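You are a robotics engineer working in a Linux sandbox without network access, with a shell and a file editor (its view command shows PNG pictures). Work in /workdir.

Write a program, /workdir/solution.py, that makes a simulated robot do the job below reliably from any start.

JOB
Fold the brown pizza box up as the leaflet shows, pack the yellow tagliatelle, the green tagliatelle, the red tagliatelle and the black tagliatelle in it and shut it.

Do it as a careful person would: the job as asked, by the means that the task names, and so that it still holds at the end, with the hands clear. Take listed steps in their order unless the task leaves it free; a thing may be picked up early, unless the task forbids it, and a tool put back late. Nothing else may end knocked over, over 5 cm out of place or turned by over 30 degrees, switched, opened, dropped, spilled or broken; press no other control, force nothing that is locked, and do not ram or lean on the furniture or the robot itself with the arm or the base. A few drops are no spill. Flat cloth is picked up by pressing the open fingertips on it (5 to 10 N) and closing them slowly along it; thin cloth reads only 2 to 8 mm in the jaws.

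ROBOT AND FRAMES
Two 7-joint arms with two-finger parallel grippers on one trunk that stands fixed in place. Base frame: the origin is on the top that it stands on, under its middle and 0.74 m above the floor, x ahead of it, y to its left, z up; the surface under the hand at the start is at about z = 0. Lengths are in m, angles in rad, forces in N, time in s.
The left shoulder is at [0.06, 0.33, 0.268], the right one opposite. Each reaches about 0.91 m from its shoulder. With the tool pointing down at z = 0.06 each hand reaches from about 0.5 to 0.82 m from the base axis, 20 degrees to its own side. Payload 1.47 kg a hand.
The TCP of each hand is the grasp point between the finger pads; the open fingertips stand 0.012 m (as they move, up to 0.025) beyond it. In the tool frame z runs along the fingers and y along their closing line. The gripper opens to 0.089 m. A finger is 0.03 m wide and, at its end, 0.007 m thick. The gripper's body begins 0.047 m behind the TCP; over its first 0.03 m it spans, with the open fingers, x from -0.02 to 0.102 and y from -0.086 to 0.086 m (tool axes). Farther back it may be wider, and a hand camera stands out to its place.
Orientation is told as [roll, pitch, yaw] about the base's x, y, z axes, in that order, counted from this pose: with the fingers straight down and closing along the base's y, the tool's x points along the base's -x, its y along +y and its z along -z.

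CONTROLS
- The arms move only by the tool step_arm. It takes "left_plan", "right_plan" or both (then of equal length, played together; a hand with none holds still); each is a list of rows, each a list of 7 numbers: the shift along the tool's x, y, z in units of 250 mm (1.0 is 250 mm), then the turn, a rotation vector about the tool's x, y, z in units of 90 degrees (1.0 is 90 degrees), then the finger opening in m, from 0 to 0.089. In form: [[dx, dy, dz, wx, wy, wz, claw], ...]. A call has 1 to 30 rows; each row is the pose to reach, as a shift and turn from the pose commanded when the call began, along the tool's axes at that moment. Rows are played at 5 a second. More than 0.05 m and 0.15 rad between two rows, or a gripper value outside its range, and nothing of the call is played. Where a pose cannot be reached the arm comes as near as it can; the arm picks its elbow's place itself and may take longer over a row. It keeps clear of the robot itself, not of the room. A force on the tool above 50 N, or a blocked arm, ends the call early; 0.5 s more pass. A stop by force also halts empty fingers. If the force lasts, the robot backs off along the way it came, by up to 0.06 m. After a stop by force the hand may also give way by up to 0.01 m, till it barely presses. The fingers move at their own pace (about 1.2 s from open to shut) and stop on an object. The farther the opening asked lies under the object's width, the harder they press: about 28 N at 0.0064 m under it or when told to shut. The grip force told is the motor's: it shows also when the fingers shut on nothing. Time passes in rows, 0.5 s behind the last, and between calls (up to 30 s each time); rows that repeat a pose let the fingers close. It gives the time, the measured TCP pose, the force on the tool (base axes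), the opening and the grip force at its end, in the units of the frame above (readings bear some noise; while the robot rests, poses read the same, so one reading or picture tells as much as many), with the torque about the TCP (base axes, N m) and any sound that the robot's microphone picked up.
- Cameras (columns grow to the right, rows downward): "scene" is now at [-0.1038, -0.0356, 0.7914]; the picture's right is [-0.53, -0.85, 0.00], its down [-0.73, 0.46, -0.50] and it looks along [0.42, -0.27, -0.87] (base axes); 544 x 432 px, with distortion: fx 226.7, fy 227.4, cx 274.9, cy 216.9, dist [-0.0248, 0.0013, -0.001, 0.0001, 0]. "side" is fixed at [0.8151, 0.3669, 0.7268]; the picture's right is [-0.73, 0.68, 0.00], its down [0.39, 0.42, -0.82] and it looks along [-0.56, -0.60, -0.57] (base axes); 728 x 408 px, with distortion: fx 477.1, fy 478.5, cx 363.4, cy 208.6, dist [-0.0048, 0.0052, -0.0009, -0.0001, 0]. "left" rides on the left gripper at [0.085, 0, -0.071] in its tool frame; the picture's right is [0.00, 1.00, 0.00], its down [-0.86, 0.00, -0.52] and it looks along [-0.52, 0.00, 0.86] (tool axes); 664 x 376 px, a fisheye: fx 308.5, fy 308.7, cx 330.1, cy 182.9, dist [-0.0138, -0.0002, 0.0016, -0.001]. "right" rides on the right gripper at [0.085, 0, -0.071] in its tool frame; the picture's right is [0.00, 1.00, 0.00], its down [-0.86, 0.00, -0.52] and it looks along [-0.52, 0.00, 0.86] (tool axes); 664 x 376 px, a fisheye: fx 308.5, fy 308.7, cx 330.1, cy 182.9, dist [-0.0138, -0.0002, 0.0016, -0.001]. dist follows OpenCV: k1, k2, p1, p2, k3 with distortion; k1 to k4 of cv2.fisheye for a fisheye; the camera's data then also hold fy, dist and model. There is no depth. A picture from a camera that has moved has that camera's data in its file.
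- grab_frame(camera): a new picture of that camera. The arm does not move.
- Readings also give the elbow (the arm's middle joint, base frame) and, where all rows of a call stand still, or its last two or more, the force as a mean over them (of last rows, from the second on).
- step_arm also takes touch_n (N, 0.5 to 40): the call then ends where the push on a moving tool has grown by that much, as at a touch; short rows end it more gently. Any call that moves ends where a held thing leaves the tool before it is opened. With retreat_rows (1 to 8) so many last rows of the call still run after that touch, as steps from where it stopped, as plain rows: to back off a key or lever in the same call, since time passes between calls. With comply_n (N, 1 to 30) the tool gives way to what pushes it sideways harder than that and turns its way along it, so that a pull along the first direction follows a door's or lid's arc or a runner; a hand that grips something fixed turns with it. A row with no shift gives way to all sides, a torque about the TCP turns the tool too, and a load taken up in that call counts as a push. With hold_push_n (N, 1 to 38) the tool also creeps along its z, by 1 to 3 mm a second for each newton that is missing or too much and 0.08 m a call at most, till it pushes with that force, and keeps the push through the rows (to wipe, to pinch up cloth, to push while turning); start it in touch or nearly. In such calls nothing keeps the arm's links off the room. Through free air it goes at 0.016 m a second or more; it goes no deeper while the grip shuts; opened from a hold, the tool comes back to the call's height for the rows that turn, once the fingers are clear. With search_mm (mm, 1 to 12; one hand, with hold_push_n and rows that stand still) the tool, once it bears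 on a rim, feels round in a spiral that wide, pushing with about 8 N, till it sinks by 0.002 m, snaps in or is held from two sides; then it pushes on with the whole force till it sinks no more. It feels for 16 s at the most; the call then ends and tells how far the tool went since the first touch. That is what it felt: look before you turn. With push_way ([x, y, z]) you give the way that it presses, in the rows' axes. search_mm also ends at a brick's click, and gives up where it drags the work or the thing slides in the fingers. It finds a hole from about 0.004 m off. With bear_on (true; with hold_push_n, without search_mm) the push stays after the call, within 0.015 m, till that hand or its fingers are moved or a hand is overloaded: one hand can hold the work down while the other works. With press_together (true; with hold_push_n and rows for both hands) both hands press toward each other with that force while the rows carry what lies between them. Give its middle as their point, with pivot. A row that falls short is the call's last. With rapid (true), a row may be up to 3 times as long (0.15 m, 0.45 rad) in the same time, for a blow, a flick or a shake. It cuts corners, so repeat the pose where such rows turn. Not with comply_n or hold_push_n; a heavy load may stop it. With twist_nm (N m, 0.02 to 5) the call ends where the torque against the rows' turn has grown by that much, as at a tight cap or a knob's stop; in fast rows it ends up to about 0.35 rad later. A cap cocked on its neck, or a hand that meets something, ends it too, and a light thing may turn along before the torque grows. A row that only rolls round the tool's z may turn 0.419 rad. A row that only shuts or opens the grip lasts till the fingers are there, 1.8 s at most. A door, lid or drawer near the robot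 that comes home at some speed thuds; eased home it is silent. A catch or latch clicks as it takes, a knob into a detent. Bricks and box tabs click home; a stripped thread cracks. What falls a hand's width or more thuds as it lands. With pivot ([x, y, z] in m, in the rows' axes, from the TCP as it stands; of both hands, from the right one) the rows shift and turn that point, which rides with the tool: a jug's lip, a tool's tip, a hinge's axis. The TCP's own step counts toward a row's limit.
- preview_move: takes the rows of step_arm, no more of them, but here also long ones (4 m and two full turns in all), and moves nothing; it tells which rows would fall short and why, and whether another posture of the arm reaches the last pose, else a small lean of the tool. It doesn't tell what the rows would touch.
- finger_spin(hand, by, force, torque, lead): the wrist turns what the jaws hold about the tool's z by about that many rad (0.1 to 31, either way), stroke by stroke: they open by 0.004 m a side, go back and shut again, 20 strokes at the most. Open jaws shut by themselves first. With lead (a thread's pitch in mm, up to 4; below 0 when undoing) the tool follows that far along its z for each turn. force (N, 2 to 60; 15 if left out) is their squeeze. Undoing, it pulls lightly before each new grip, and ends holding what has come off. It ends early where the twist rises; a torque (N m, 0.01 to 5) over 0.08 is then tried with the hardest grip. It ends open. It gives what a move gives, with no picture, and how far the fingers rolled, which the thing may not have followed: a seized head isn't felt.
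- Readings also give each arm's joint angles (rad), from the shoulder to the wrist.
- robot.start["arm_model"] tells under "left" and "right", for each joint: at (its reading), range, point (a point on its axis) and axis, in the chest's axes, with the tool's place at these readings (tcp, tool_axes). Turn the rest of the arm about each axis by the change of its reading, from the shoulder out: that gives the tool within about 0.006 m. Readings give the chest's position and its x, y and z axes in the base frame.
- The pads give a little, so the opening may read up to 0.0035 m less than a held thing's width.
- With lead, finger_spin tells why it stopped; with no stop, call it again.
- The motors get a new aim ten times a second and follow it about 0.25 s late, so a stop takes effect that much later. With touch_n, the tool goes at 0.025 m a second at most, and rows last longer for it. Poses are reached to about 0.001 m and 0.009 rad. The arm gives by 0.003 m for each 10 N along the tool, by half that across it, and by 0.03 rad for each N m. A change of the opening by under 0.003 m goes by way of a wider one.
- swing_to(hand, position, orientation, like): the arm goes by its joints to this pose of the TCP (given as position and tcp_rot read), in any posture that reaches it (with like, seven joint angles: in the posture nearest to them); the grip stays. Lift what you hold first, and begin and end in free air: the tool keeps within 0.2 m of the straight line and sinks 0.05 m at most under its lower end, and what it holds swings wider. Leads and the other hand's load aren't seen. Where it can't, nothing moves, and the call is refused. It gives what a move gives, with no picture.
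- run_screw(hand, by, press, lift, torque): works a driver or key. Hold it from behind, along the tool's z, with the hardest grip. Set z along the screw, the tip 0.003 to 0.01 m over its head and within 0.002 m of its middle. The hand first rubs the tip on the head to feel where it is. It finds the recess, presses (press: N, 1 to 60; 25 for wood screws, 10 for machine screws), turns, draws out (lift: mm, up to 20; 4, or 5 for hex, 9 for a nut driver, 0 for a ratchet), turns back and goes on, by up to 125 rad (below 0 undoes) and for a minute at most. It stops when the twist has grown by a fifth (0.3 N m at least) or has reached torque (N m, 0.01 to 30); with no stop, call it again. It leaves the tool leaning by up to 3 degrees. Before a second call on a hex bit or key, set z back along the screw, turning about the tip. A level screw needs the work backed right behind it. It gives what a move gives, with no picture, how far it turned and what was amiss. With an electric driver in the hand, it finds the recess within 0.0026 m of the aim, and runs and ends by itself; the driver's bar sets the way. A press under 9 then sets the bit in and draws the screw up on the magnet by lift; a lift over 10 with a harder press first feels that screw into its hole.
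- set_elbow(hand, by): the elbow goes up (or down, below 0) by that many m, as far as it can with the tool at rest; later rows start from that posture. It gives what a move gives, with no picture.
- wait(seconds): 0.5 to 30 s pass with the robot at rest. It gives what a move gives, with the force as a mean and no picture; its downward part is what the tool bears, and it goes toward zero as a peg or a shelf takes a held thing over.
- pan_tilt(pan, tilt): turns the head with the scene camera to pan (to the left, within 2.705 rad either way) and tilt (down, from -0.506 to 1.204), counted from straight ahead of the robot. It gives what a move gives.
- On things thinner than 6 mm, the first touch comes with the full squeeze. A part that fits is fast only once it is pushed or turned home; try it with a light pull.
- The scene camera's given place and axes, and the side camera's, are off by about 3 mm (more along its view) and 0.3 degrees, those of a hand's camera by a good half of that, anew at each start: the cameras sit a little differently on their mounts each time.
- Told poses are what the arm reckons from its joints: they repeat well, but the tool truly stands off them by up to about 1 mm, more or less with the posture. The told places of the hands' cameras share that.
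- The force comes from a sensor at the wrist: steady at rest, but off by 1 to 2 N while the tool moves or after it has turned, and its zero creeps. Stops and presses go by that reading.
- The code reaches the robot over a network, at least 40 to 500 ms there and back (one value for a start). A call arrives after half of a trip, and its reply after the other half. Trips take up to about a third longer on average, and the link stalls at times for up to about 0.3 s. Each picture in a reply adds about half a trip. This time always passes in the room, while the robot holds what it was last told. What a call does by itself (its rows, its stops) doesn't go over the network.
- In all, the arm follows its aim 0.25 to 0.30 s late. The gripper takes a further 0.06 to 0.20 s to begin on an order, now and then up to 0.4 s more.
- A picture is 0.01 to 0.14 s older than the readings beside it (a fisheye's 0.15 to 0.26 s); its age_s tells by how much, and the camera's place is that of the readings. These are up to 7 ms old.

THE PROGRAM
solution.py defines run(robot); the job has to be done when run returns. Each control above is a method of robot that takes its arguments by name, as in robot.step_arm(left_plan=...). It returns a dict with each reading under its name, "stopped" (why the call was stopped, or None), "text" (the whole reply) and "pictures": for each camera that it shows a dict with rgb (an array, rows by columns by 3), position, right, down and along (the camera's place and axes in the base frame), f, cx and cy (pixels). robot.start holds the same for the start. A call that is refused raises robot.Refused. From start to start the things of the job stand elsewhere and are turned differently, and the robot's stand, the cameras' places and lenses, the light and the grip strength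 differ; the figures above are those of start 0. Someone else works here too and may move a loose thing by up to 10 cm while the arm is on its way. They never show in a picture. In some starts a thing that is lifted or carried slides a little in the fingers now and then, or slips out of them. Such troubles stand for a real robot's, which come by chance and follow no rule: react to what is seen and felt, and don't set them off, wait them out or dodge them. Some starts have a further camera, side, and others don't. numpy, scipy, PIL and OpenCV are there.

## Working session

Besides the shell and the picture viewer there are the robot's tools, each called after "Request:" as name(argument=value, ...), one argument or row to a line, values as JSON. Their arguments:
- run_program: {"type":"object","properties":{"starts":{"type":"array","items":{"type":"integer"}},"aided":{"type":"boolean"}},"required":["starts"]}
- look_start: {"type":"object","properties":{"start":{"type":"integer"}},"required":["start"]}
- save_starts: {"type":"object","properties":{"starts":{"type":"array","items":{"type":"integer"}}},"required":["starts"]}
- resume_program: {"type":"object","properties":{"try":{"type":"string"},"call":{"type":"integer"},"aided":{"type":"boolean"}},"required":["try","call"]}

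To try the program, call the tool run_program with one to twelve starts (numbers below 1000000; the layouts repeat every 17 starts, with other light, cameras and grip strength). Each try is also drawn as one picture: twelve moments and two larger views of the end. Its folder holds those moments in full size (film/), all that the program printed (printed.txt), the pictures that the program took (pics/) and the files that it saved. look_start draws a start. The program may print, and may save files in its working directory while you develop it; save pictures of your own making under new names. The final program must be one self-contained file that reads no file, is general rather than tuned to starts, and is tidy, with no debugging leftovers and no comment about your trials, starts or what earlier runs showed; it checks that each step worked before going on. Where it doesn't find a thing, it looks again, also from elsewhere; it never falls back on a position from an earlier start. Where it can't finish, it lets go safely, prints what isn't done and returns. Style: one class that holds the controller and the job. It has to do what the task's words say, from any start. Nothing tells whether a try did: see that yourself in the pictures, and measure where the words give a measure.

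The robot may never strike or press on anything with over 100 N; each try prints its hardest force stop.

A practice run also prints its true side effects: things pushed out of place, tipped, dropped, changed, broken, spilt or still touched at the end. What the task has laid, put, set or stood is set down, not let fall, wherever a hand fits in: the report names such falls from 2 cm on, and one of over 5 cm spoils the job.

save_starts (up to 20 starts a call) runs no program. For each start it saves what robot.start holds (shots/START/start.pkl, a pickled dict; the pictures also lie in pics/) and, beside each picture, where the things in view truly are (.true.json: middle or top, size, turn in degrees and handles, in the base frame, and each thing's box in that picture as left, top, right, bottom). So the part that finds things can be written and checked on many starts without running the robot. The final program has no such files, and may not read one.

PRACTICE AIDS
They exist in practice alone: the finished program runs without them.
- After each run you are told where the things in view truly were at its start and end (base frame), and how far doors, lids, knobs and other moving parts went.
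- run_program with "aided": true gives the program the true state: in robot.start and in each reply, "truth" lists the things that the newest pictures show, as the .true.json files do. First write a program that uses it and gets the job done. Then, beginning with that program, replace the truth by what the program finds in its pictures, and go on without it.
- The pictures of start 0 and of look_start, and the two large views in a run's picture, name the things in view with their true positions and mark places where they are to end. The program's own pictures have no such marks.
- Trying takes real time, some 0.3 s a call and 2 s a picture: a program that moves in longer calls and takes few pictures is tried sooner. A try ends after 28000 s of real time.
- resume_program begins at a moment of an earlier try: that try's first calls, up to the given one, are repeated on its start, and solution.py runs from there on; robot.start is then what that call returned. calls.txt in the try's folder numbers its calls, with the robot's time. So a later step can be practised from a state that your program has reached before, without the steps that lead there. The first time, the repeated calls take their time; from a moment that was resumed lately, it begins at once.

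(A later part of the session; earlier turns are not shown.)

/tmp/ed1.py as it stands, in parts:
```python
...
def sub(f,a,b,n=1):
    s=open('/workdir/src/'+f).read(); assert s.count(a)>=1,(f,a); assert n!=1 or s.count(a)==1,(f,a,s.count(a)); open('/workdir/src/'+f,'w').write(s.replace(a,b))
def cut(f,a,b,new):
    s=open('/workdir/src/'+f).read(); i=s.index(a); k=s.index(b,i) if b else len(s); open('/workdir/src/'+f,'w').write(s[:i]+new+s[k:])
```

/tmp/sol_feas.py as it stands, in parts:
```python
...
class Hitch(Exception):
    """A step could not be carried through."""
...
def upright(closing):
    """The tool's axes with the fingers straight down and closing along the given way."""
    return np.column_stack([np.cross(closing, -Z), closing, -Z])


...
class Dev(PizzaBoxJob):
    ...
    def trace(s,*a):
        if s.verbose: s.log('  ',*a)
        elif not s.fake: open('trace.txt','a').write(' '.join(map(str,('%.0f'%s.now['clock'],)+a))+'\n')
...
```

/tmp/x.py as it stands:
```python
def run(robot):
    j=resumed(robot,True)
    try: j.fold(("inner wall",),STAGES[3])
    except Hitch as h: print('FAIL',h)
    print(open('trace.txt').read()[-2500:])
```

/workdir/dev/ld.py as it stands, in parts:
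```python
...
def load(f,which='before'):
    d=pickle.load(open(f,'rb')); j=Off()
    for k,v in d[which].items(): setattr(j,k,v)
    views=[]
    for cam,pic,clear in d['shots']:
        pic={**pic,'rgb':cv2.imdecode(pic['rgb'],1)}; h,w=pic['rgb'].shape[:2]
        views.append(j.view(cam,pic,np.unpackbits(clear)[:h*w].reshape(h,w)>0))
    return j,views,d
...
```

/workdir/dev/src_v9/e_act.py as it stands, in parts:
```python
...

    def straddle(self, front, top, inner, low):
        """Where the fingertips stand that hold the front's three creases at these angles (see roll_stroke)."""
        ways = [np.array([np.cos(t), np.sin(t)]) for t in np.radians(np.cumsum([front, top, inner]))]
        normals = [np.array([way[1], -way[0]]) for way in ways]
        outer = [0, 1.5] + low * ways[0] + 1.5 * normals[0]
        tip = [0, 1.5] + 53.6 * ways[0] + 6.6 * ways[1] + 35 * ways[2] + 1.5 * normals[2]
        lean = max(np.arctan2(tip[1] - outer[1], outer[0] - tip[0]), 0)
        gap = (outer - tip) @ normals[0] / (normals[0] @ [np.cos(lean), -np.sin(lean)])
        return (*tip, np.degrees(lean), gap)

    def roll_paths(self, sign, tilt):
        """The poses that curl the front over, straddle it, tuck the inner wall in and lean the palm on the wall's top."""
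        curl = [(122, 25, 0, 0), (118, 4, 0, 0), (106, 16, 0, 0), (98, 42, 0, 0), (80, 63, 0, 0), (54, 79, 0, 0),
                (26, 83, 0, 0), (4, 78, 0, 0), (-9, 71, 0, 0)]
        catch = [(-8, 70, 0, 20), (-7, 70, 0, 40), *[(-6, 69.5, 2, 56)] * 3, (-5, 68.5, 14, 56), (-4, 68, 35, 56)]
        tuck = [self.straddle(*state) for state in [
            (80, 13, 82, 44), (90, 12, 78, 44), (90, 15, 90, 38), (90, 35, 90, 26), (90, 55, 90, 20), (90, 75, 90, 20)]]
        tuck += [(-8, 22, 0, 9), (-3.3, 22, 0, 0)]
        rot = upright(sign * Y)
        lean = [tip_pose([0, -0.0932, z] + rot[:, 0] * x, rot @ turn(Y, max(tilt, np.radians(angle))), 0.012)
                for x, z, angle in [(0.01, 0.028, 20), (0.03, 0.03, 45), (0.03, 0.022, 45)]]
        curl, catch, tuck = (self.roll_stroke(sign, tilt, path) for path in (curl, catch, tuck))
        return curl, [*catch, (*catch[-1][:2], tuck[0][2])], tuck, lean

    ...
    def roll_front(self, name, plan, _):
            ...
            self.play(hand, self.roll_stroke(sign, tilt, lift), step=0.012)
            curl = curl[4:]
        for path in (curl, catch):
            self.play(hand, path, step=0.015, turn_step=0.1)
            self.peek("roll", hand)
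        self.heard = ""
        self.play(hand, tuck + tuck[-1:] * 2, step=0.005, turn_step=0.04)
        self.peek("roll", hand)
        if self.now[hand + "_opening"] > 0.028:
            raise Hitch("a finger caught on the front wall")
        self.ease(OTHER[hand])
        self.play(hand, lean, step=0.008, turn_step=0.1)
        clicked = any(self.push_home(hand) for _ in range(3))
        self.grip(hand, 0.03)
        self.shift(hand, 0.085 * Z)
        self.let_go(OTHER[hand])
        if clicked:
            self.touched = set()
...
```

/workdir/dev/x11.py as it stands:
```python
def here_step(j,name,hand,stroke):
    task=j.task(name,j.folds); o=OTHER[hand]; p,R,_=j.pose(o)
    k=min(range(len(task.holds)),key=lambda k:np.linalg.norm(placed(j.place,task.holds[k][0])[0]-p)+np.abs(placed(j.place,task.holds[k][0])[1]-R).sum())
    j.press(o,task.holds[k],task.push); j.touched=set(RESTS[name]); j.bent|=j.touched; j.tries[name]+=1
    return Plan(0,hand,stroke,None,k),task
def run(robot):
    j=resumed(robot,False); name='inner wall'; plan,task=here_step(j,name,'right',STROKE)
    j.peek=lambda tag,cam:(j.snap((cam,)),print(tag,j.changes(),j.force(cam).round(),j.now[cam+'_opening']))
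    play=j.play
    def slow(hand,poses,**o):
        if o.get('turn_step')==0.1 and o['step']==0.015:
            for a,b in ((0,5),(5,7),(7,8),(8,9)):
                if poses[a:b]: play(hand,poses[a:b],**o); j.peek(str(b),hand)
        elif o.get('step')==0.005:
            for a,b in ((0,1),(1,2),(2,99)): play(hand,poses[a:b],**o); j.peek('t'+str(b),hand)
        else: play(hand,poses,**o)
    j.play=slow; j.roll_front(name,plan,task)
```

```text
truly, at the start (base frame, m): brown pizza box middle [0.186, -0.144, 0.002], turned -5.0 degrees; yellow tagliatelle middle [0.438, -0.37, 0.014], turned 73.0 degrees; brown pizza box inside top [0.187, -0.142, 0.003], turned -5.0 degrees; green tagliatelle middle [0.507, -0.524, 0.014], turned 41.0 degrees; red tagliatelle middle [0.183, -0.459, 0.026], turned -167.0 degrees; black tagliatelle middle [0.217, -0.54, 0.026], turned -127.0 degrees; leaflet middle [0.467, -0.085, 0.133], turned -88.0 degrees; brown pizza box right back ear middle [0.315, -0.032, 0.002], turned to 0.0 degrees (shut 90.0, open 0.0); pasta board middle [0.154, -0.519, 0.006], turned -67.0 degrees; brown pizza box right side middle [0.304, -0.154, 0.002], turned to 0.0 degrees (shut 90.0, open 0.0); brown pizza box right lid wing middle [0.316, 0.09, 0.002], turned to 0.0 degrees (shut 90.0, open 0.0); brown pizza box back wall middle [0.198, -0.021, 0.002], turned to -0.0 degrees (shut 90.0, open 0.0); brown pizza box lid middle [0.209, 0.097, 0.002], turned to 0.0 degrees (shut 90.0, open 0.0); brown pizza box right front ear middle [0.293, -0.276, 0.002], turned to -0.0 degrees (shut 90.0, open 0.0); crumb tray middle [0.37, -0.62, 0.01], turned -3.0 degrees; brown pizza box lid flap middle [0.219, 0.21, 0.002], turned to 0.0 degrees (shut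 90.0, open 0.0)
truly, at the end (base frame, m): brown pizza box middle [0.251, -0.307, 0.002], turned 3.0 degrees; yellow tagliatelle middle [0.289, -0.265, 0.017], turned -148.0 degrees; brown pizza box inside top [0.251, -0.305, 0.003], turned 3.0 degrees; green tagliatelle middle [0.213, -0.271, 0.017], turned 31.0 degrees; brown pizza box back wall middle [0.246, -0.21, 0.028], turned to 88.9 degrees (shut 90.0, open 0.0); brown pizza box left back ear middle [0.184, -0.216, 0.028], turned to 89.5 degrees (shut 90.0, open 0.0); brown pizza box right back ear middle [0.308, -0.21, 0.028], turned to 89.5 degrees (shut 90.0, open 0.0); brown pizza box lid middle [0.25, -0.301, 0.053], turned to 92.3 degrees (shut 90.0, open 0.0); brown pizza box left lid wing middle [0.164, -0.308, 0.032], turned to 91.1 degrees (shut 90.0, open 0.0); brown pizza box left side middle [0.159, -0.311, 0.028], turned to 89.4 degrees (shut 90.0, open 0.0); brown pizza box wall top middle [0.255, -0.4, 0.055], turned to 77.5 degrees (shut 90.0, open 0.0); brown pizza box right lid wing middle [0.337, -0.3, 0.032], turned to 90.2 degrees (shut 90.0, open 0.0); leaflet middle [0.486, -0.084, 0.133], turned -90.0 degrees; brown pizza box right front ear middle [0.317, -0.397, 0.028], turned to 89.6 degrees (shut 90.0, open 0.0); crumb tray middle [0.37, -0.62, 0.01], turned -3.0 degrees; brown pizza box right side middle [0.342, -0.302, 0.028], turned to 89.4 degrees (shut 90.0, open 0.0)
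truly, parts that move: brown pizza box right back ear turns from 90 (shut) to 0 (open) degrees: 0 at the start, -22.8 to 159.5 on the way, 89.5 at the end; brown pizza box right side turns from 90 (shut) to 0 (open) degrees: 0 at the start, 0 to 146 on the way, 89.4 at the end; brown pizza box right lid wing turns from 90 (shut) to 0 (open) degrees: 0 at the start, 0 to 152.6 on the way, 90.2 at the end; brown pizza box back wall turns from 90 (shut) to 0 (open) degrees: -0 at the start, -0.3 to 90.5 on the way, 88.9 at the end; brown pizza box lid turns from 90 (shut) to 0 (open) degrees: 0 at the start, -2.8 to 92.3 on the way, 92.3 at the end; brown pizza box right front ear turns from 90 (shut) to 0 (open) degrees: -0 at the start, -22.5 to 163.2 on the way, 89.6 at the end; brown pizza box lid flap turns from 90 (shut) to 0 (open) degrees: 0 at the start, 0 to 114.3 on the way, 87.8 at the end; brown pizza box inner wall turns from 90 (shut) to 0 (open) degrees: -0 at the start, -0 to 123.6 on the way, 101.6 at the end
The box is folded, packed and shut.
real 1324 sim 782
rms [1.345 1.6   0.193]

start 114: the program ran to its end; ended at 756 s after 556 calls; force stops 0; side effects: none; picture: runs/067_start114/film.png
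truly, at the start (base frame, m): brown pizza box middle [0.185, -0.145, 0.002], turned 9.0 degrees; yellow tagliatelle middle [0.46, -0.458, 0.014], turned 86.0 degrees; brown pizza box inside top [0.185, -0.143, 0.003], turned 9.0 degrees; green tagliatelle middle [0.501, -0.556, 0.014], turned -6.0 degrees; red tagliatelle middle [0.191, -0.439, 0.026], turned 177.0 degrees; black tagliatelle middle [0.202, -0.526, 0.026], turned -143.0 degrees; leaflet middle [0.452, -0.123, 0.133], turned -82.0 degrees; brown pizza box right side middle [0.302, -0.126, 0.002], turned to 0.0 degrees (shut 90.0, open 0.0); brown pizza box right back ear middle [0.283, -0.005, 0.002], turned to 0.0 degrees (shut 90.0, open 0.0); brown pizza box right front ear middle [0.321, -0.247, 0.002], turned to -0.0 degrees (shut 90.0, open 0.0); brown pizza box right lid wing middle [0.253, 0.114, 0.002], turned to 0.0 degrees (shut 90.0, open 0.0); brown pizza box back wall middle [0.166, -0.023, 0.002], turned to -0.0 degrees (shut 90.0, open 0.0); brown pizza box front wall middle [0.205, -0.267, 0.002], turned to -0.0 degrees (shut 90.0, open 0.0); brown pizza box lid middle [0.147, 0.093, 0.002], turned to 0.0 degrees (shut 90.0, open 0.0); pasta board middle [0.147, -0.489, 0.006], turned -83.0 degrees; brown pizza box wall top middle [0.21, -0.296, 0.002], turned to -0.0 degrees (shut 90.0, open 0.0)
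truly, at the end (base frame, m): brown pizza box middle [0.244, 0.141, 0.002], turned -51.0 degrees; yellow tagliatelle middle [0.3, 0.136, 0.017], turned -174.0 degrees; brown pizza box inside top [0.245, 0.142, 0.003], turned -51.0 degrees; green tagliatelle middle [0.25, 0.195, 0.017], turned 124.0 degrees; red tagliatelle middle [0.241, 0.089, 0.017], turned -84.0 degrees; brown pizza box back wall middle [0.319, 0.203, 0.028], turned to 88.1 degrees (shut 90.0, open 0.0); brown pizza box left back ear middle [0.276, 0.248, 0.028], turned to 90.2 degrees (shut 90.0, open 0.0); brown pizza box right back ear middle [0.355, 0.152, 0.028], turned to 90.2 degrees (shut 90.0, open 0.0); brown pizza box lid middle [0.249, 0.145, 0.052], turned to 93.3 degrees (shut 90.0, open 0.0); brown pizza box left lid wing middle [0.192, 0.21, 0.031], turned to 91.6 degrees (shut 90.0, open 0.0); brown pizza box left side middle [0.186, 0.212, 0.028], turned to 89.5 degrees (shut 90.0, open 0.0); brown pizza box right lid wing middle [0.302, 0.076, 0.031], turned to 89.0 degrees (shut 90.0, open 0.0); brown pizza box right side middle [0.302, 0.07, 0.028], turned to 89.5 degrees (shut 90.0, open 0.0); leaflet middle [0.455, -0.123, 0.133], turned -83.0 degrees; brown pizza box wall top middle [0.172, 0.082, 0.055], turned to 83.2 degrees (shut 90.0, open 0.0); brown pizza box lid flap middle [0.178, 0.087, 0.028], turned to 86.6 degrees (shut 90.0, open 0.0)
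truly, parts that move: brown pizza box right side turns from 90 (shut) to 0 (open) degrees: 0 at the start, 0 to 148.1 on the way, 89.5 at the end; brown pizza box right back ear turns from 90 (shut) to 0 (open) degrees: 0 at the start, -27.8 to 161.6 on the way, 90.2 at the end; brown pizza box right front ear turns from 90 (shut) to 0 (open) degrees: -0 at the start, -27.8 to 158.2 on the way, 89.6 at the end; brown pizza box right lid wing turns from 90 (shut) to 0 (open) degrees: 0 at the start, 0 to 151 on the way, 89 at the end; brown pizza box back wall turns from 90 (shut) to 0 (open) degrees: -0 at the start, -0.4 to 90.5 on the way, 88.1 at the end; brown pizza box front wall turns from 90 (shut) to 0 (open) degrees: -0 at the start, -0.2 to 90.5 on the way, 89.5 at the end; brown pizza box lid turns from 90 (shut) to 0 (open) degrees: 0 at the start, -3.2 to 93.3 on the way, 93.3 at the end; brown pizza box wall top turns from 90 (shut) to 0 (open) degrees: -0 at the start, -0.7 to 83.3 on the way, 83.2 at the end
The box is folded, packed and shut.
real 1289 sim 756
rms [1.018 1.71  0.158]

start 116: the program ran to its end; ended at 1035 s after 679 calls; force stops 2, the hardest at 52 N; side effects: none; picture: runs/067_start116/film.png
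truly, at the start (base frame, m): brown pizza box middle [0.061, 0.166, 0.002], turned -6.0 degrees; yellow tagliatelle middle [0.545, -0.12, 0.014], turned 92.0 degrees; brown pizza box inside top [0.061, 0.168, 0.003], turned -6.0 degrees; green tagliatelle middle [0.536, -0.273, 0.014], turned 26.0 degrees; red tagliatelle middle [0.191, -0.137, 0.026], turned 173.0 degrees; black tagliatelle middle [0.196, -0.225, 0.026], turned -147.0 degrees; leaflet middle [0.48, 0.202, 0.133], turned -88.0 degrees; crumb tray middle [0.37, -0.32, 0.01], turned -3.0 degrees; brown pizza box right side middle [0.179, 0.154, 0.002], turned to 0.0 degrees (shut 90.0, open 0.0); brown pizza box right back ear middle [0.19, 0.276, 0.002], turned to 0.0 degrees (shut 90.0, open 0.0); brown pizza box right front ear middle [0.166, 0.032, 0.002], turned to -0.0 degrees (shut 90.0, open 0.0); pasta board middle [0.144, -0.183, 0.006], turned -87.0 degrees
truly, at the end (base frame, m): brown pizza box middle [0.231, 0.455, 0.002], turned -173.0 degrees; yellow tagliatelle middle [0.548, -0.149, 0.014], turned 79.0 degrees; brown pizza box inside top [0.231, 0.453, 0.003], turned -173.0 degrees; green tagliatelle middle [0.536, -0.273, 0.014], turned 26.0 degrees; red tagliatelle middle [0.191, -0.137, 0.026], turned 173.0 degrees; black tagliatelle middle [0.196, -0.225, 0.026], turned -147.0 degrees; brown pizza box lid flap middle [0.268, 0.138, 0.109], turned to 57.3 degrees (shut 90.0, open 0.0); brown pizza box left lid wing middle [0.343, 0.239, 0.07], turned to 91.4 degrees (shut 90.0, open 0.0); brown pizza box wall top middle [0.22, 0.548, 0.055], turned to 78.1 degrees (shut 90.0, open 0.0); brown pizza box lid middle [0.258, 0.224, 0.05], turned to 12.0 degrees (shut 90.0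, open 0.0); brown pizza box right lid wing middle [0.171, 0.219, 0.07], turned to 90.1 degrees (shut 90.0, open 0.0); brown pizza box left front ear middle [0.283, 0.555, 0.029], turned to 89.6 degrees (shut 90.0, open 0.0); brown pizza box inner wall middle [0.221, 0.544, 0.03], turned to 101.0 degrees (shut 90.0, open 0.0); brown pizza box front wall middle [0.22, 0.551, 0.028], turned to 89.6 degrees (shut 90.0, open 0.0); brown pizza box right front ear middle [0.158, 0.54, 0.029], turned to 89.6 degrees (shut 90.0, open 0.0); brown pizza box left back ear middle [0.305, 0.365, 0.029], turned to 81.4 degrees (shut 90.0, open 0.0)
truly, parts that move: brown pizza box right side turns from 90 (shut) to 0 (open) degrees: 0 at the start, 0 to 148.1 on the way, 88.6 at the end; brown pizza box right back ear turns from 90 (shut) to 0 (open) degrees: 0 at the start, -27.8 to 155.8 on the way, 79.8 at the end; brown pizza box right front ear turns from 90 (shut) to 0 (open) degrees: -0 at the start, -27.8 to 160.9 on the way, 89.6 at the end; brown pizza box right lid wing turns from 90 (shut) to 0 (open) degrees: 0 at the start, 0 to 156.1 on the way, 90.1 at the end; brown pizza box lid turns from 90 (shut) to 0 (open) degrees: 0 at the start, -0.6 to 43.9 on the way, 12 at the end; brown pizza box lid flap turns from 90 (shut) to 0 (open) degrees: 0 at the start, 0 to 113 on the way, 57.3 at the end; brown pizza box back wall turns from 90 (shut) to 0 (open) degrees: -0 at the start, -0.3 to 47.9 on the way, 11.9 at the end; brown pizza box left lid wing turns from 90 (shut) to 0 (open) degrees: 0 at the start, 0 to 154.4 on the way, 91.4 at the end
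Not finished: could not fold the back wall.
real 1682 sim 1034
rms [0.903 1.747 0.194]

start 118: the program ran to its end; ended at 874 s after 574 calls; force stops 0; side effects: none; picture: runs/067_start118/film.png
truly, at the start (base frame, m): brown pizza box middle [0.163, -0.131, 0.002], turned -6.0 degrees; yellow tagliatelle middle [0.493, -0.523, 0.014], turned 69.0 degrees; brown pizza box inside top [0.163, -0.129, 0.003], turned -6.0 degrees; green tagliatelle middle [0.55, -0.626, 0.014], turned 16.0 degrees; red tagliatelle middle [0.298, -0.435, 0.026], turned 170.0 degrees; black tagliatelle middle [0.297, -0.523, 0.026], turned -150.0 degrees; leaflet middle [0.434, -0.063, 0.133], turned -91.0 degrees; brown pizza box right back ear middle [0.294, -0.022, 0.002], turned to 0.0 degrees (shut 90.0, open 0.0); brown pizza box right side middle [0.28, -0.144, 0.002], turned to 0.0 degrees (shut 90.0, open 0.0); brown pizza box right lid wing middle [0.298, 0.1, 0.002], turned to 0.0 degrees (shut 90.0, open 0.0); brown pizza box right front ear middle [0.266, -0.266, 0.002], turned to -0.0 degrees (shut 90.0, open 0.0); brown pizza box back wall middle [0.177, -0.008, 0.002], turned to -0.0 degrees (shut 90.0, open 0.0); brown pizza box lid middle [0.19, 0.109, 0.002], turned to 0.0 degrees (shut 90.0, open 0.0); brown pizza box front wall middle [0.149, -0.253, 0.002], turned to -0.0 degrees (shut 90.0, open 0.0)
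truly, at the end (base frame, m): brown pizza box middle [0.229, -0.075, 0.002], turned -3.0 degrees; yellow tagliatelle middle [0.27, -0.039, 0.017], turned -140.0 degrees; brown pizza box inside top [0.229, -0.074, 0.003], turned -3.0 degrees; green tagliatelle middle [0.193, -0.034, 0.017], turned 16.0 degrees; red tagliatelle middle [0.264, -0.115, 0.017], turned -100.0 degrees; brown pizza box back wall middle [0.234, 0.022, 0.028], turned to 87.7 degrees (shut 90.0, open 0.0); brown pizza box right back ear middle [0.296, 0.015, 0.028], turned to 89.5 degrees (shut 90.0, open 0.0); brown pizza box left back ear middle [0.171, 0.021, 0.028], turned to 89.5 degrees (shut 90.0, open 0.0); brown pizza box lid middle [0.23, -0.068, 0.052], turned to 93.6 degrees (shut 90.0, open 0.0); brown pizza box right lid wing middle [0.317, -0.075, 0.031], turned to 89.7 degrees (shut 90.0, open 0.0); leaflet middle [0.455, -0.062, 0.133], turned -90.0 degrees; brown pizza box right side middle [0.321, -0.08, 0.028], turned to 89.5 degrees (shut 90.0, open 0.0); brown pizza box left lid wing middle [0.143, -0.067, 0.032], turned to 91.4 degrees (shut 90.0, open 0.0); brown pizza box left side middle [0.138, -0.071, 0.028], turned to 89.5 degrees (shut 90.0, open 0.0); brown pizza box wall top middle [0.225, -0.169, 0.055], turned to 90.4 degrees (shut 90.0, open 0.0); brown pizza box lid flap middle [0.225, -0.16, 0.028], turned to 86.2 degrees (shut 90.0, open 0.0)
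truly, parts that move: brown pizza box right back ear turns from 90 (shut) to 0 (open) degrees: 0 at the start, -22.2 to 158.1 on the way, 89.5 at the end; brown pizza box right side turns from 90 (shut) to 0 (open) degrees: 0 at the start, 0 to 145.8 on the way, 89.5 at the end; brown pizza box right lid wing turns from 90 (shut) to 0 (open) degrees: 0 at the start, 0 to 152.1 on the way, 89.7 at the end; brown pizza box right front ear turns from 90 (shut) to 0 (open) degrees: -0 at the start, -21.9 to 160.5 on the way, 89.6 at the end; brown pizza box back wall turns from 90 (shut) to 0 (open) degrees: -0 at the start, -0.3 to 90.5 on the way, 87.7 at the end; brown pizza box lid turns from 90 (shut) to 0 (open) degrees: 0 at the start, -7.5 to 93.6 on the way, 93.6 at the end; brown pizza box front wall turns from 90 (shut) to 0 (open) degrees: -0 at the start, -0.1 to 90.5 on the way, 89.5 at the end; brown pizza box lid flap turns from 90 (shut) to 0 (open) degrees: 0 at the start, 0 to 111.6 on the way, 86.2 at the end
The box is folded, packed and shut.
real 1699 sim 873
rms [1.153 1.137 0.207]
```

```bash
cd /workdir; cat /tmp/feas3.txt; for s in 102 103 104 107 108 109 110 111 113 114 116 118; do echo "== $s: steps $(grep -c STEP runs/067_start$s/trace.txt) slides $(grep -c ' slide ' runs/067_start$s/trace.txt)"; grep -E "HITCH|STOP|SWING|NO ROUTE|NOT FOUND|NO CLICK|BY ROWS" runs/067_start$s/trace.txt | grep -v "held thing left" | cut -c1-190 | head -8; done
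```

```text
right side 2922 170
left side 2922 151
right back ear 1364 116
left front ear 1364 126
inner wall 1460 26
right lid wing 2079 100
lid flap 2079 104
back wall 1995 88
lid 2045 25
== 102: steps 13 slides 12
== 103: steps 13 slides 16
66 ! BY ROWS right
370 ! STOP left  ['other arm; short by 0.004 m and 0.0 rad)'] F [-1.  0. -0.] at [ 0.13  -0.147  0.015] from [ 42. -22. -66.] to [ 73.  50. -60.] 
370 ! HITCH the left arm was stopped
382 ! SWING left None [-0.197 -0.002  0.194  0.     0.014  0.002 -0.014] [ 0.7  0.6 -4.1]
832 ! HITCH it slipped out of the fingers
894 ! HITCH it slipped out of the fingers
== 104: steps 13 slides 8
56 ! STOP left stopped in ): the force on the tool passed its limit at 50 N (the reading [] F [ 0. -0.  0.] at [ 0.255 -0.157  0.036] from [-4.  1. 36.] to [-19.  -1.  35.] in row 7 (righ
56 ! HITCH the left arm was stopped
159 ! SWING right None [-0.241 -0.007  0.243 -0.004 -0.031  0.002  0.023] [ 0.  -0.2 -0.5]
774 ! HITCH it slipped out of the fingers
== 107: steps 14 slides 26
558 ! STOP left stopped in : the force on the tool passed its limit at 50 N (the readings [] F [-1.  2.  2.] at [0.113 0.098 0.047] from [-19.  -0. -48.] to [ 36. -36. -87.] in row 4 (left
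558 ! HITCH the left arm was stopped
630 ! BY ROWS right
632 ! STOP right  ['her arm; short by 0.004 m and 0.035 rad)'] F [ 0. -0. -0.] at [ 0.282 -0.055  0.09 ] from [-17.  50. -26.] to [-19.  53. -28.] 
646 ! BY ROWS right
648 ! STOP right  ['her arm; short by 0.007 m and 0.017 rad)'] F [0. 0. 0.] at [ 0.285 -0.054  0.092] from [-56.  38. -48.] to [-60.  40. -52.] 
656 ! BY ROWS left
666 ! BY ROWS right
== 108: steps 15 slides 16
115 ! SWING right None [ 0.15  -0.004 -0.152  0.001  0.004  0.001 -0.001] [-0.1 -0.3  0.1]
275 ! STOP right  ['stretched; short by 0.006 m and 0.0 rad)'] F [-2. -0. -1.] at [0.372 0.323 0.02 ] from [ 26. 231.  -0.] to [  3. 235.   0.] 
275 ! HITCH the right arm was stopped
278 ! STOP right  ['stretched; short by 0.016 m and 0.0 rad)'] F [-2.  0. -2.] at [0.371 0.322 0.061] from [-1. -1. 42.] to [ 0.  0. 91.] 
496   NO CLICK RFE=89 F [ 0.  0. 42.]
519   NO CLICK RFE=87 LFE=76 F [ 0.  1. 42.]
542   NO CLICK LFE=67 F [ 1. -1. 46.]
631 ! HITCH a finger caught on the front wall
== 109: steps 12 slides 12
266 ! BY ROWS right
== 110: steps 13 slides 16
69 ! BY ROWS right
410 ! HITCH a finger caught on the front wall
413 ! STOP left stopped in : the arm was blocked (forearm on something outside); the comm [] F [-0. -1. -1.] at [0.333 0.225 0.078] from [-0.  0. 90.] to [  0.   0. 107.] in row 6 (left
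445 ! BY ROWS left
447 ! STOP left  ['her arm; short by 0.022 m and 0.052 rad)'] F [-1. -1. -1.] at [0.398 0.041 0.346] from [-19. -46. -22.] to [-29. -63. -32.] 
526 ! STOP right  ['s posture; short by 0.0 m and 0.052 rad)'] F [-1. -4.  0.] at [0.223 0.187 0.028] from [ 2. -2.  6.] to [0. 0. 0.] 
== 111: steps 13 slides 16
322 ! STOP right stopped in d): the force on the tool passed its limit at 50 N (the readin [] F [0. 0. 2.] at [0.258 0.116 0.049] from [21. 16. -2.] to [ 15.  10. -28.] in row 16 (rig
322 ! HITCH the right arm was stopped
399 ! STOP right  ['s posture; short by 0.0 m and 0.052 rad)'] F [-0. -1.  1.] at [0.246 0.11  0.027] from [ 1. -1.  5.] to [0. 0. 0.] 
== 113: steps 12 slides 14
249 ! SWING right None [-0.165  0.003  0.163 -0.009 -0.012  0.011  0.007] [ 0.3  0.2 -0.4]
== 114: steps 12 slides 14
== 116: steps 19 slides 18
364 ! STOP right stopped in d): the force on the tool passed its limit at 52 N (the readin [] F [ 1. -2.  4.] at [0.241 0.113 0.058] from [ 1. 37.  8.] to [  1.  22. -29.] in row 24 (rig
364 ! HITCH the right arm was stopped
448 ! STOP right stopped in d): the force on the tool passed its limit at 51 N (the readin [] F [ 0. -5.  6.] at [0.241 0.036 0.05 ] from [-0. 43.  5.] to [ -0.  35. -23.] in row 24 (rig
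448 ! HITCH the right arm was stopped
753 ! STOP right  ['retched; short by 0.004 m and 0.017 rad)'] F [ -0. -12.  -0.] at [0.195 0.24  0.109] from [-7. 96. 92.] to [-11. 105.  94.] 
753 ! HITCH the right arm was stopped
796 ! STOP right  ['tretched; short by 0.01 m and 0.052 rad)'] F [  3. -10.   0.] at [0.359 0.301 0.108] from [ 0. 76. 73.] to [-3. 96. 78.] 
796 ! HITCH the right arm was stopped
== 118: steps 12 slides 18
52 ! SWING right None [-0.174 -0.004  0.197  0.01  -0.055 -0.009  0.028] [-0.3 -1.6  0. ]
125 ! SWING left None [-0.208 -0.001  0.21   0.001 -0.009 -0.006  0.012] [ 0.2 -1.1  0.2]
428   NO CLICK WT=70 IW=108 F [-0.  1. 45.]
433 ! STOP left  ['s posture; short by 0.0 m and 0.052 rad)'] F [ 0. -1.  0.] at [ 0.21  -0.066  0.017] from [ 3. -7.  8.] to [0. 0. 0.] 
475 ! SWING left None [-0.273 -0.003  0.273  0.001 -0.015 -0.004  0.011] [-0.2 -0.5  0.7]
```

```bash
cd /workdir; grep -v candidate runs/067_start116/trace.txt | awk '/STEP back wall/{f=1} f' | cut -c1-170 | head -60
```

```text
742 STEP back wall 1.92 right 28 [ 0.006 -0.102  0.083]
742  look 41 before back wall    
747 press left [-0.4 -2.2 25.8] [  0.473   0.192 -10.593]
753 ! STOP right  ['retched; short by 0.004 m and 0.017 rad)'] F [ -0. -12.  -0.] at [0.195 0.24  0.109] from [-7. 96. 92.] to [-11. 105.  94.] 
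753 ! HITCH the right arm was stopped
766 lookout [0.245 0.541 0.   ] left 0 0.56
772 lookout [0.281 0.183 0.   ] right 0 0.31
772 !  look 42 inspect IW=98 BW=2 L=11 moved [ 9.4 59.4 -4.1]  
772 here back wall 1.86
785 STEP back wall 1.86 right 9 [-0.006 -0.091  0.085]
785  look 43 before back wall    
790 press left [-2.  -2.3 25.2] [  0.862   1.731 -12.043]
796 ! STOP right  ['tretched; short by 0.01 m and 0.052 rad)'] F [  3. -10.   0.] at [0.359 0.301 0.108] from [ 0. 76. 73.] to [-3. 96. 78.] 
796 ! HITCH the right arm was stopped
806 lookout [0.267 0.601 0.   ] left 6 0.35
811 lookout [0.277 0.241 0.   ] right 11 0.82
811 !  look 44 inspect BW=4 moved [-17.2  49.8   4.2]  
811 here None inf
826 slide 0.79 right 1 [   0.25     0.41  -174.231] 1
826  look 45 before slide    
834  look 46 moved RLW=90   
834 here back wall 1.47
844 STEP back wall 1.47 right 8 [ 0.    -0.091  0.085]
844  look 47 before back wall    
850 press left [-1.2 -1.7 25.5] [  1.426   4.321 -10.894]
855 ! STOP right  ['tretched; short by 0.01 m and 0.052 rad)'] F [  4. -10.  -0.] at [0.354 0.284 0.109] from [-6. 78. 75.] to [-11.  96.  79.] 
855 ! HITCH the right arm was stopped
862 lookout [0.233 0.574 0.   ] left 0 0.37
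867 lookout [0.272 0.216 0.   ] right 0 0.29
867 !  look 48 inspect  moved [-14.2  36.9   3.4]  
867 here back wall 2.43
884 slide 0.69 right 1 [   0.26     0.35  -180.343] 2
884  look 49 before slide    
893  look 50 moved    
893 here back wall 1.41
904 STEP back wall 1.41 right 4 [-0.    -0.091  0.085]
904  look 51 before back wall    
910 press left [-2.5 -1.4 25.3] [  0.97    1.382 -10.808]
915 ! STOP right  ['retched; short by 0.007 m and 0.035 rad)'] F [  6. -15.   0.] at [0.349 0.206 0.108] from [ 4. 73. 71.] to [ 0. 95. 75.] 
915 ! HITCH the right arm was stopped
922 lookout [0.26  0.512 0.   ] left 0 0.39
932 lookout [0.26  0.152 0.   ] right 0 0.86
932 !  look 52 inspect BW=11 LF=57 moved [-8.7 29.9  1.9]  BAD LF 66/57
932 here back wall 1.76
943 STEP back wall 1.76 right 7 [-0.    -0.091  0.085]
943 !  look 53 before back wall    BAD LF 66/57
948 press left [-0.5 -1.3 24.8] [  1.512   1.139 -10.498]
953 ! STOP right  ['retched; short by 0.008 m and 0.035 rad)'] F [ 2. -4. -0.] at [0.339 0.247 0.108] from [-2. 71. 57.] to [-3. 84. 59.] 
953 ! HITCH the right arm was stopped
963 lookout [0.247 0.542 0.   ] left 0 0.74
969 lookout [0.258 0.182 0.   ] right 0 0.47
969 !  look 54 inspect WT=79 IW=100 moved [-6.5 24.   1.7]  BAD LF 66/57
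969 here back wall 1.1
979 STEP back wall 1.1 right 8 [ 0.001 -0.103  0.084]
979 !  look 55 before back wall    BAD LF 66/57
983 press left [-2.2 -2.  25.7] [ -0.341  -0.105 -10.964]
989 ! STOP right  ['retched; short by 0.004 m and 0.017 rad)'] F [ 2. -4. -1.] at [0.343 0.283 0.113] from [-3. 77. 59.] to [-6. 85. 60.] 
989 ! HITCH the right arm was stopped
995 lookout [0.236 0.566 0.   ] left 0 0.19
999 lookout [0.26  0.207 0.   ] right 0 0.3
```

```bash
cd /workdir; for s in 102 103 104 107 108 109 110 111 113 114 116 118; do echo "== $s"; grep -E "STEP inner|  roll |pinch|CLICK|click|caught" runs/067_start$s/trace.txt | cut -c1-110 | head -14; done
```

```text
== 102
464 STEP inner wall 3.25 right 0 [0.    0.079 0.028]
487   roll FW=60 WT=16 IW=82 RS=84 RFE=84 LS=84 LFE=84 F [-3. -0.  1.]
491   roll FW=48 WT=13 IW=97 RFE=82 LFE=81 F [-3. -1.  0.]
498   roll FW=89 WT=33 IW=115 RFE=90 LS=85 LFE=90 F [ 4. -1. 16.]
507 pinch 0.01 [-2.4 -1.  -1.7]
515   click WT=82 IW=99 RS=89 LS=89 F [-1. -4. 39.]
== 103
463 STEP inner wall 2.26 right 1 [0.    0.079 0.03 ]
487   roll FW=65 WT=25 IW=66 RS=85 RFE=86 LS=84 LFE=86 F [ 1. -2.  3.]
491   roll FW=54 WT=22 IW=84 RFE=84 LFE=83 F [ 2. -1.  4.]
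500   roll FW=90 WT=47 IW=118 RS=87 RFE=90 LS=87 LFE=90 F [1. 1. 9.]
508 pinch 0.01 [ 0.7 -0.9  0.5]
514   click WT=83 IW=98 RS=89 LS=89 F [-5. -1. 35.]
== 104
374 STEP inner wall 2.82 right 0 [0.    0.079 0.028]
401   roll FW=57 WT=14 IW=87 F [-1. -2.  1.]
406   roll FW=46 WT=9 IW=103 F [-2. -0.  2.]
417   roll FW=90 WT=45 IW=126 RS=89 RFE=90 LS=88 LFE=90 F [4. 1. 5.]
425 pinch 0.0096 [ 0.6 -0.1 -1. ]
434   click WT=81 IW=100 F [-2. -4. 36.]
== 107
800 STEP inner wall 4.52 right 5 [0.007 0.072 0.03 ]
825   roll FW=61 WT=14 IW=83 F [-3. -1.  3.]
830   roll FW=49 WT=10 IW=99 F [ 0. -0.  3.]
838   roll FW=91 WT=53 IW=124 RS=87 RFE=90 LS=87 LFE=90 F [-1.  3.  4.]
847 pinch 0.0096 [-2.   0.3  0.7]
853   click WT=81 IW=100 F [-0. -4. 37.]
== 108
435 STEP inner wall 3.02 right 3 [0.007 0.072 0.03 ]
458   roll IW=21 F [-2.  0. -1.]
463   roll  F [-2. -2.  1.]
471   roll  F [-2. -0. -1.]
479 pinch 0.0061 [-3.6 -0.3 -2.6]
496   NO CLICK RFE=89 F [ 0.  0. 42.]
502 pinch 0.0061 [-4.2  0.3 -0.3]
519   NO CLICK RFE=87 LFE=76 F [ 0.  1. 42.]
525 pinch 0.0067 [-3.9  0.1 -2.5]
542   NO CLICK LFE=67 F [ 1. -1. 46.]
602 STEP inner wall 3.95 right 5 [0.007 0.072 0.03 ]
618   roll FW=66 WT=14 IW=79 RFE=87 LS=79 LFE=84 F [-2. -1.  2.]
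623   roll FW=55 WT=10 IW=97 F [-0. -3.  5.]
631   roll FW=90 WT=23 IW=115 RS=86 RFE=90 LS=84 LFE=90 F [-6. -0. 25.]
== 109
273 STEP inner wall 1.89 right 0 [0.    0.079 0.03 ]
294   roll FW=60 WT=15 IW=83 RS=82 RFE=83 LS=85 LFE=85 F [-3. -1. -1.]
298   roll FW=49 WT=12 IW=98 RFE=80 LFE=83 F [-2. -3. -1.]
307   roll FW=91 WT=53 IW=124 RS=87 RFE=90 LS=87 LFE=90 F [1. 1. 2.]
312 pinch 0.0108 [ 0.6 -2.4  0.6]
319   click WT=80 IW=100 F [ 1. -4. 36.]
== 110
376 STEP inner wall 3.27 right 0 [0.    0.079 0.028]
399   roll FW=59 WT=14 IW=85 LS=87 LFE=86 F [-1.  0.  3.]
404   roll FW=48 WT=10 IW=100 LFE=84 F [ 0. -4.  4.]
410   roll FW=89 WT=26 IW=114 RS=84 RFE=90 LFE=90 F [10. -1. 23.]
410 ! HITCH a finger caught on the front wall
487 STEP inner wall 4.29 right 0 [0.007 0.079 0.031]
505   roll FW=63 WT=17 IW=80 RS=84 F [ 1. -0.  2.]
509   roll FW=51 WT=19 IW=91 RFE=82 F [ 0. -2.  3.]
517   roll FW=90 WT=42 IW=119 RS=86 RFE=90 LS=87 LFE=90 F [ 2. -2. 14.]
526 pinch 0.0097 [-1.2 -3.6  0.1]
532   click WT=80 IW=100 RS=89 LS=89 F [ 0. -5. 34.]
== 111
290 STEP inner wall 1.98 right 0 [0.    0.079 0.03 ]
311   roll FW=59 WT=15 IW=84 LS=85 LFE=85 F [-1. -0.  2.]
316   roll FW=48 WT=11 IW=99 LFE=82 F [-2. -2.  4.]
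362 STEP inner wall 2.43 right 2 [0.    0.079 0.03 ]
380   roll FW=67 WT=6 IW=88 LS=84 LFE=86 F [-1.  0.  1.]
384   roll FW=51 IW=102 LFE=82 F [-2.  2.  2.]
391   roll FW=90 WT=46 IW=124 RFE=90 LS=87 LFE=90 F [-3. -1.  9.]
399 pinch 0.0095 [-0.2 -0.8  0.6]
406   click WT=81 IW=100 RS=89 LS=89 F [-4. -5. 38.]
== 113
293 STEP inner wall 3.0 right 1 [0.007 0.072 0.03 ]
312   roll FW=62 WT=16 IW=80 LS=85 LFE=85 F [-1. -0.  2.]
317   roll FW=49 WT=13 IW=96 LFE=82 F [ 2. -1.  2.]
324   roll FW=90 WT=40 IW=117 RFE=90 LFE=90 F [ 0.  5. 12.]
331 pinch 0.0109 [ 1.3  0.2 -0.7]
338   click WT=81 IW=99 RS=89 LS=89 F [-1. -4. 38.]
== 114
318 STEP inner wall 2.58 right 0 [0.013 0.079 0.031]
339   roll FW=59 WT=16 IW=84 RS=84 RFE=84 LS=86 LFE=86 F [-2. -1.  0.]
343   roll FW=48 WT=12 IW=99 RFE=81 LFE=83 F [-3. -1. -0.]
350   roll FW=89 WT=36 IW=115 RS=86 RFE=90 LFE=90 F [ 8.  2. 11.]
358 pinch 0.012 [ 1.4 -1.5  1.8]
366   click WT=81 IW=100 RS=89 LS=89 F [ 2. -4. 34.]
== 116
335 STEP inner wall 2.83 right 3 [0.027 0.071 0.03 ]
352   roll FW=60 WT=14 IW=84 RS=84 RFE=85 F [ 1. -3.  3.]
357   roll FW=51 WT=10 IW=93 RFE=82 LFE=78 F [ 0. -3.  8.]
422 STEP inner wall 4.45 right 0 [-0.013  0.073  0.03 ]
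438   roll FW=78 WT=6 IW=77 RS=85 RFE=88 LFE=87 F [-1. -1.  2.]
442   roll FW=68 WT=8 IW=91 RFE=86 LFE=85 F [ 1. -1.  4.]
474 STEP inner wall 4.18 right 0 [0.027 0.071 0.03 ]
490   roll FW=74 WT=4 IW=84 RS=85 LS=83 LFE=87 F [-0. -1.  1.]
494   roll FW=60 IW=100 LFE=84 F [-0. -1.  2.]
502   roll FW=90 WT=40 IW=128 RS=90 RFE=90 LS=88 LFE=90 F [-1. -6.  8.]
509 pinch 0.0092 [-0.2 -1.9 -0.2]
516   click WT=80 IW=100 F [-1. -6. 34.]
== 118
379 STEP inner wall 5.33 left 1 [-0.027  0.071  0.03 ]
400   roll FW=62 WT=56 IW=36 RS=84 RFE=85 LS=84 LFE=85 F [-0. -2.  3.]
404   roll FW=50 WT=73 IW=32 RFE=82 LFE=82 F [ 0. -1.  3.]
411   roll FW=89 WT=92 IW=69 RS=89 RFE=90 LS=89 LFE=90 F [-0.  7.  9.]
417 pinch 0.0151 [ 1.2 -2.5  1.8]
428   NO CLICK WT=70 IW=108 F [-0.  1. 45.]
433 pinch 0.0115 [ 0.2 -1.3  0.1]
434   click WT=80 IW=100 F [ 2. -5. 18.]
```

```bash
cd /workdir; for d in runs/061_* runs/060_* runs/059_*; do [ -f $d/trace.txt ] && grep -E "  roll " $d/trace.txt | head -3 | sed -E 's/^[0-9]+ +roll//' | tr '\n' '|' | cut -c1-210 && echo; done 2>/dev/null | grep -v '^$' | head -40
```

```text
 FW=62 WT=14 IW=84 RS=86 RFE=86 LS=84 LFE=85 F [-2. -1.  3.]| FW=78 WT=8 RFE=88 LFE=87 F [-0. -4.  3.]| FW=90 WT=47 IW=123 RFE=90 LS=87 LFE=90 F [-1. -1. 12.]|
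 FW=64 WT=62 IW=29 RFE=86 LFE=86 F [-1. -2.  3.]| FW=78 WT=64 IW=24 RS=86 RFE=88 LS=85 LFE=88 F [ 0. -2.  4.]| FW=89 WT=97 IW=63 RS=90 LS=90 LFE=90 F [ 1.  8. 13.]|
 FW=62 WT=16 IW=83 RS=83 RFE=84 LS=85 LFE=85 F [-1. -0.  3.]| FW=79 WT=9 RFE=87 LFE=88 F [-1. -2.  3.]| FW=90 WT=36 IW=118 RS=86 RFE=90 LFE=90 F [ 4.  2. 10.]|
 FW=56 WT=63 IW=38 RS=85 RFE=84 F [ 0. -2.  2.]| FW=76 WT=20 IW=11 RS=83 RFE=87 LS=82 LFE=87 F [ 1. -4.  2.]| FW=69 WT=46 IW=32 F [-0. -8. 16.]|
 FW=64 WT=14 IW=82 RFE=86 LFE=85 F [-2. -0.  3.]| FW=80 WT=7 RFE=88 LFE=88 F [-1. -1.  2.]| FW=90 WT=42 IW=122 LS=87 LFE=90 F [2. 3. 8.]|
 FW=65 WT=60 IW=31 LFE=87 F [ 0. -2.  3.]| FW=78 WT=64 IW=24 LS=86 F [-1. -2.  3.]| FW=89 WT=97 IW=63 RS=90 LS=90 LFE=90 F [-1. 12. 15.]|
 FW=62 WT=12 IW=86 RS=84 RFE=85 LFE=86 F [-1. -2.  3.]| FW=77 WT=7 IW=88 RFE=87 LS=85 LFE=88 F [ 1. -3.  4.]| FW=90 WT=49 IW=124 RS=87 RFE=90 LS=87 LFE=90 F [-0.  1.  4.]|
 FW=62 WT=13 IW=85 F [-0. -0.  2.]| FW=78 WT=6 RFE=87 F [-1.  1.  2.]| FW=89 WT=26 IW=115 RS=84 RFE=90 LFE=90 F [ 8. -0. 18.]|
 FW=65 WT=14 IW=82 RS=83 RFE=85 LS=85 LFE=86 F [-1. -1.  3.]| FW=77 WT=-4 IW=32 RFE=87 F [ 1. -4.  0.]| WT=4 IW=66 F [-4. -5. 22.]|
 FW=61 WT=15 IW=85 LS=88 LFE=87 F [-0. -0.  1.]| FW=77 WT=9 F [-1. -0.  3.]| FW=91 WT=45 IW=126 LFE=90 F [4. 2. 2.]|
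 FW=62 WT=14 IW=84 RS=85 RFE=86 F [-0. -1.  2.]| FW=77 WT=7 IW=87 RFE=88 LS=89 LFE=89 F [ 0. -2.  1.]| FW=90 WT=53 IW=123 RS=87 RFE=90 F [1. 1. 4.]|
 FW=62 WT=13 IW=86 F [ 1. -0.  3.]| FW=79 WT=6 RS=86 RFE=88 LFE=88 F [ 1. -2.  3.]| FW=91 WT=52 IW=124 RFE=90 LFE=90 F [-0.  5.  4.]|
 FW=60 WT=15 IW=86 RS=85 RFE=85 LFE=87 F [ 2. -0.  0.]| FW=77 WT=8 RFE=87 LS=88 F [-1.  1.  2.]| FW=91 WT=54 IW=124 RS=87 RFE=90 LFE=90 F [4. 2. 0.]|
 FW=66 WT=57 IW=33 RS=85 RFE=86 LS=84 LFE=86 F [ 0. -2.  4.]| FW=80 WT=59 IW=26 RFE=88 LFE=88 F [ 0. -2.  2.]| FW=89 WT=97 IW=63 RS=90 LS=90 LFE=90 F [-2.  2. 11.]|
 FW=61 WT=13 IW=86 RFE=85 F [-0. -2.  2.]| FW=85 WT=6 IW=79 RFE=89 LFE=89 F [-1. -2.  2.]| FW=90 WT=53 IW=123 RS=87 LS=87 F [2. 0. 3.]|
 FW=62 WT=16 IW=83 RFE=85 LS=85 LFE=85 F [-2.  0.  2.]| FW=76 WT=9 IW=85 RS=83 RFE=87 LFE=87 F [-2.  0.  2.]| FW=90 WT=42 IW=117 RS=86 RFE=90 LS=86 LFE=90 F [ 6. -0.  9.]|
 FW=62 WT=13 IW=86 F [ 1. -2.  4.]| FW=78 WT=6 IW=88 RFE=88 LFE=88 F [-2. -2.  5.]| FW=90 WT=48 IW=124 RFE=90 LFE=90 F [ 2. -0. 10.]|
 FW=61 WT=14 IW=86 RS=83 RFE=84 LS=85 LFE=85 F [ 0. -1.  3.]| FW=77 WT=7 RFE=87 LFE=88 F [ 1. -2.  3.]| FW=90 WT=36 IW=117 RS=86 RFE=90 LFE=90 F [ 4.  8. 10.]|
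 FW=65 WT=57 IW=34 RFE=86 LS=84 LFE=85 F [ 0. -1.  3.]| FW=78 WT=60 IW=27 RS=84 RFE=88 LFE=88 F [-1. -2.  2.]| FW=89 WT=95 IW=66 RS=90 RFE=90 LS=90 LFE=90 F [-1.  8. 12.]|
 FW=61 WT=14 IW=86 RS=82 RFE=84 LS=86 LFE=86 F [-2. -0.  3.]| FW=73 WT=-3 IW=43 RS=80 RFE=86 F [-5. -1.  1.]| FW=75 WT=4 IW=72 LFE=87 F [-4. -4. 16.]|
```

```bash
cd /workdir; grep -A8 "^435 STEP" runs/067_start108/trace.txt | cut -c1-150; grep -B4 "^435 STEP" runs/067_start108/trace.txt | grep -v cand| cut -c1-150; grep -h "pry floor" runs/067_*/trace.txt | awk '{print $6,$8}' | tr '\n' ';'; cat > dev/rs.py <<'E'
"""python dev/rs.py run time xfile: resume build at the STEP logged at that time; prints the call number."""
import sys,re,pickle,glob,subprocess
run,t=sys.argv[1],sys.argv[2]
line=[l for l in open('/workdir/runs/%s/trace.txt'%run) if l.startswith(t+' STEP')][0]; m=re.search(r'STEP ([a-z ]+) [\d.]+ (left|right) (\d+)',line)
for f in sorted(glob.glob('/workdir/runs/%s/look*.pkl'%run)):
    d=pickle.load(open(f,'rb'))
    if d['tag']=='before '+m[1] and abs(d['now']['clock']-int(t))<1.5: break
calls=[l.split() for l in open('/workdir/runs/%s/calls.txt'%run) if l[0].isdigit()]
call=[c[0] for c in calls if c[3] in('step_arm','swing_to','wait') and float(c[1])<=d['now']['clock']+0.06][-1]
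open('/tmp/x.py','w').write('NAME,HAND,STROKE=%r,%r,%s\n'%m.groups()+open(sys.argv[3]).read())
subprocess.run(['python','/workdir/dev/res.py',run,f[-7:-4],'/tmp/x.py']); print('call',call,line.strip())
E
sed -i "s/name='inner wall'; plan,task=here_step(j,name,'right',STROKE)/name=NAME; plan,task=here_step(j,name,HAND,STROKE)/; s/for a,b in ((0,1),(1,2),(2,99)): play/for a,b in ((0,1),(1,2),(2,3),(3,4),(4,5),(5,99)): play/; s/for a,b in ((0,5),(5,7),(7,8),(8,9)):/for a,b in ((0,99),):/" dev/x11.py
cat > /tmp/e.py <<'E'
exec(open('/tmp/ed1.py').read())
cut('e_act.py','    def straddle(self','    def roll_paths','')
cut('e_act.py','        tuck = [self.straddle(*state)','        rot = upright(sign * Y)\n        lean','''        tuck = [(-17.4, 62.2, 33, 30), (-20.9, 52.2, 26, 30), (-23.8, 41, 19, 30), (-25.8, 32, 13, 30), (-21, 26, 9, 24),
                (-16.9, 23.4, 6, 18.5), (-8, 22, 0, 9), (-3.3, 22, 0, 0)]
''')
sub('e_act.py','''        """The poses that curl the front over, straddle it, tuck the inner wall in and lean the palm on the wall's top."""''',
'''        """The poses that curl the front over, straddle it, tuck the inner wall in and lean the palm on the wall's top.

        The front wall leans out a little till the inner wall has pushed the ears down, as they would wedge it otherwise.
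        """''')
sub('e_act.py','''        if self.now[hand + "_opening"] > 0.028:
            raise Hitch("a finger caught on the front wall")''','''        if not 0.002 < self.now[hand + "_opening"] < 0.028:
            raise Hitch("the fingers did not close on the double wall")''')
E
python /tmp/e.py; python dev/rs.py 067_start110 376 dev/x11.py
```

```text
435 STEP inner wall 3.02 right 3 [0.007 0.072 0.03 ]
435 !  look 23 before inner wall   ERR [2.9 4.2 0.2] BAD RS 104/88
443 press left [-2.9  7.5 37.8] [ 0.324 -0.827 -8.199]
446 floor 0.0002 [-2.9  0.5  1.8]
447 pry floor 0.2 shift 4.9 force 23
458   roll IW=21 F [-2.  0. -1.]
463   roll  F [-2. -2.  1.]
471   roll  F [-2. -0. -1.]
479 pinch 0.0061 [-3.6 -0.3 -2.6]
435 STEP inner wall 3.02 right 3 [0.007 0.072 0.03 ]
-0.4 13;2.1 14;0.2 12;-1.5 14;4.0 14;-0.2 13;-0.6 15;-0.8 12;1.4 14;-0.8 13;-0.4 14;1.1 13;2.4 13;-0.8 15;0.3 13;0.2 14;1.9 15;1.2 14;1.4 13;-1.2 15;-0.7 13;-1.0 17;0.9 13;-5.1 13;1.3 13;0.0 12;0.1 12;4.9 23;-0.3 16;0.0 14;0.4 12;2.4 13;0.2 13;-2.2 13;2.5 14;4.3 14;-0.8 13;1.4 12;-2.7 15;0.5 14;0.1 12;-0.1 14;-0.2 13;-1.4 12;0.4 12;1.1 15;-2.6 14;0.9 15;0.7 14;-0.5 14;-0.4 14;0.9 14;-0.4 13;1.8 13;-0.7 13;-1.8 13;1.5 14;1.8 13;-1.2 12;1.3 15;0.4 14;-2.6 14;-0.1 13;2.3 18;-1.7 14;1.2 13;0.8 13;-1.9 13;1.0 14;-1.3 13;-0.1 13;-0.8 13;0.5 13;before inner wall 375.7 [ 0.2794905   0.19309832 -1.11160515] [ 0.281       0.191      -1.11299961]
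call 225 376 STEP inner wall 3.27 right 0 [0.    0.079 0.028]
```

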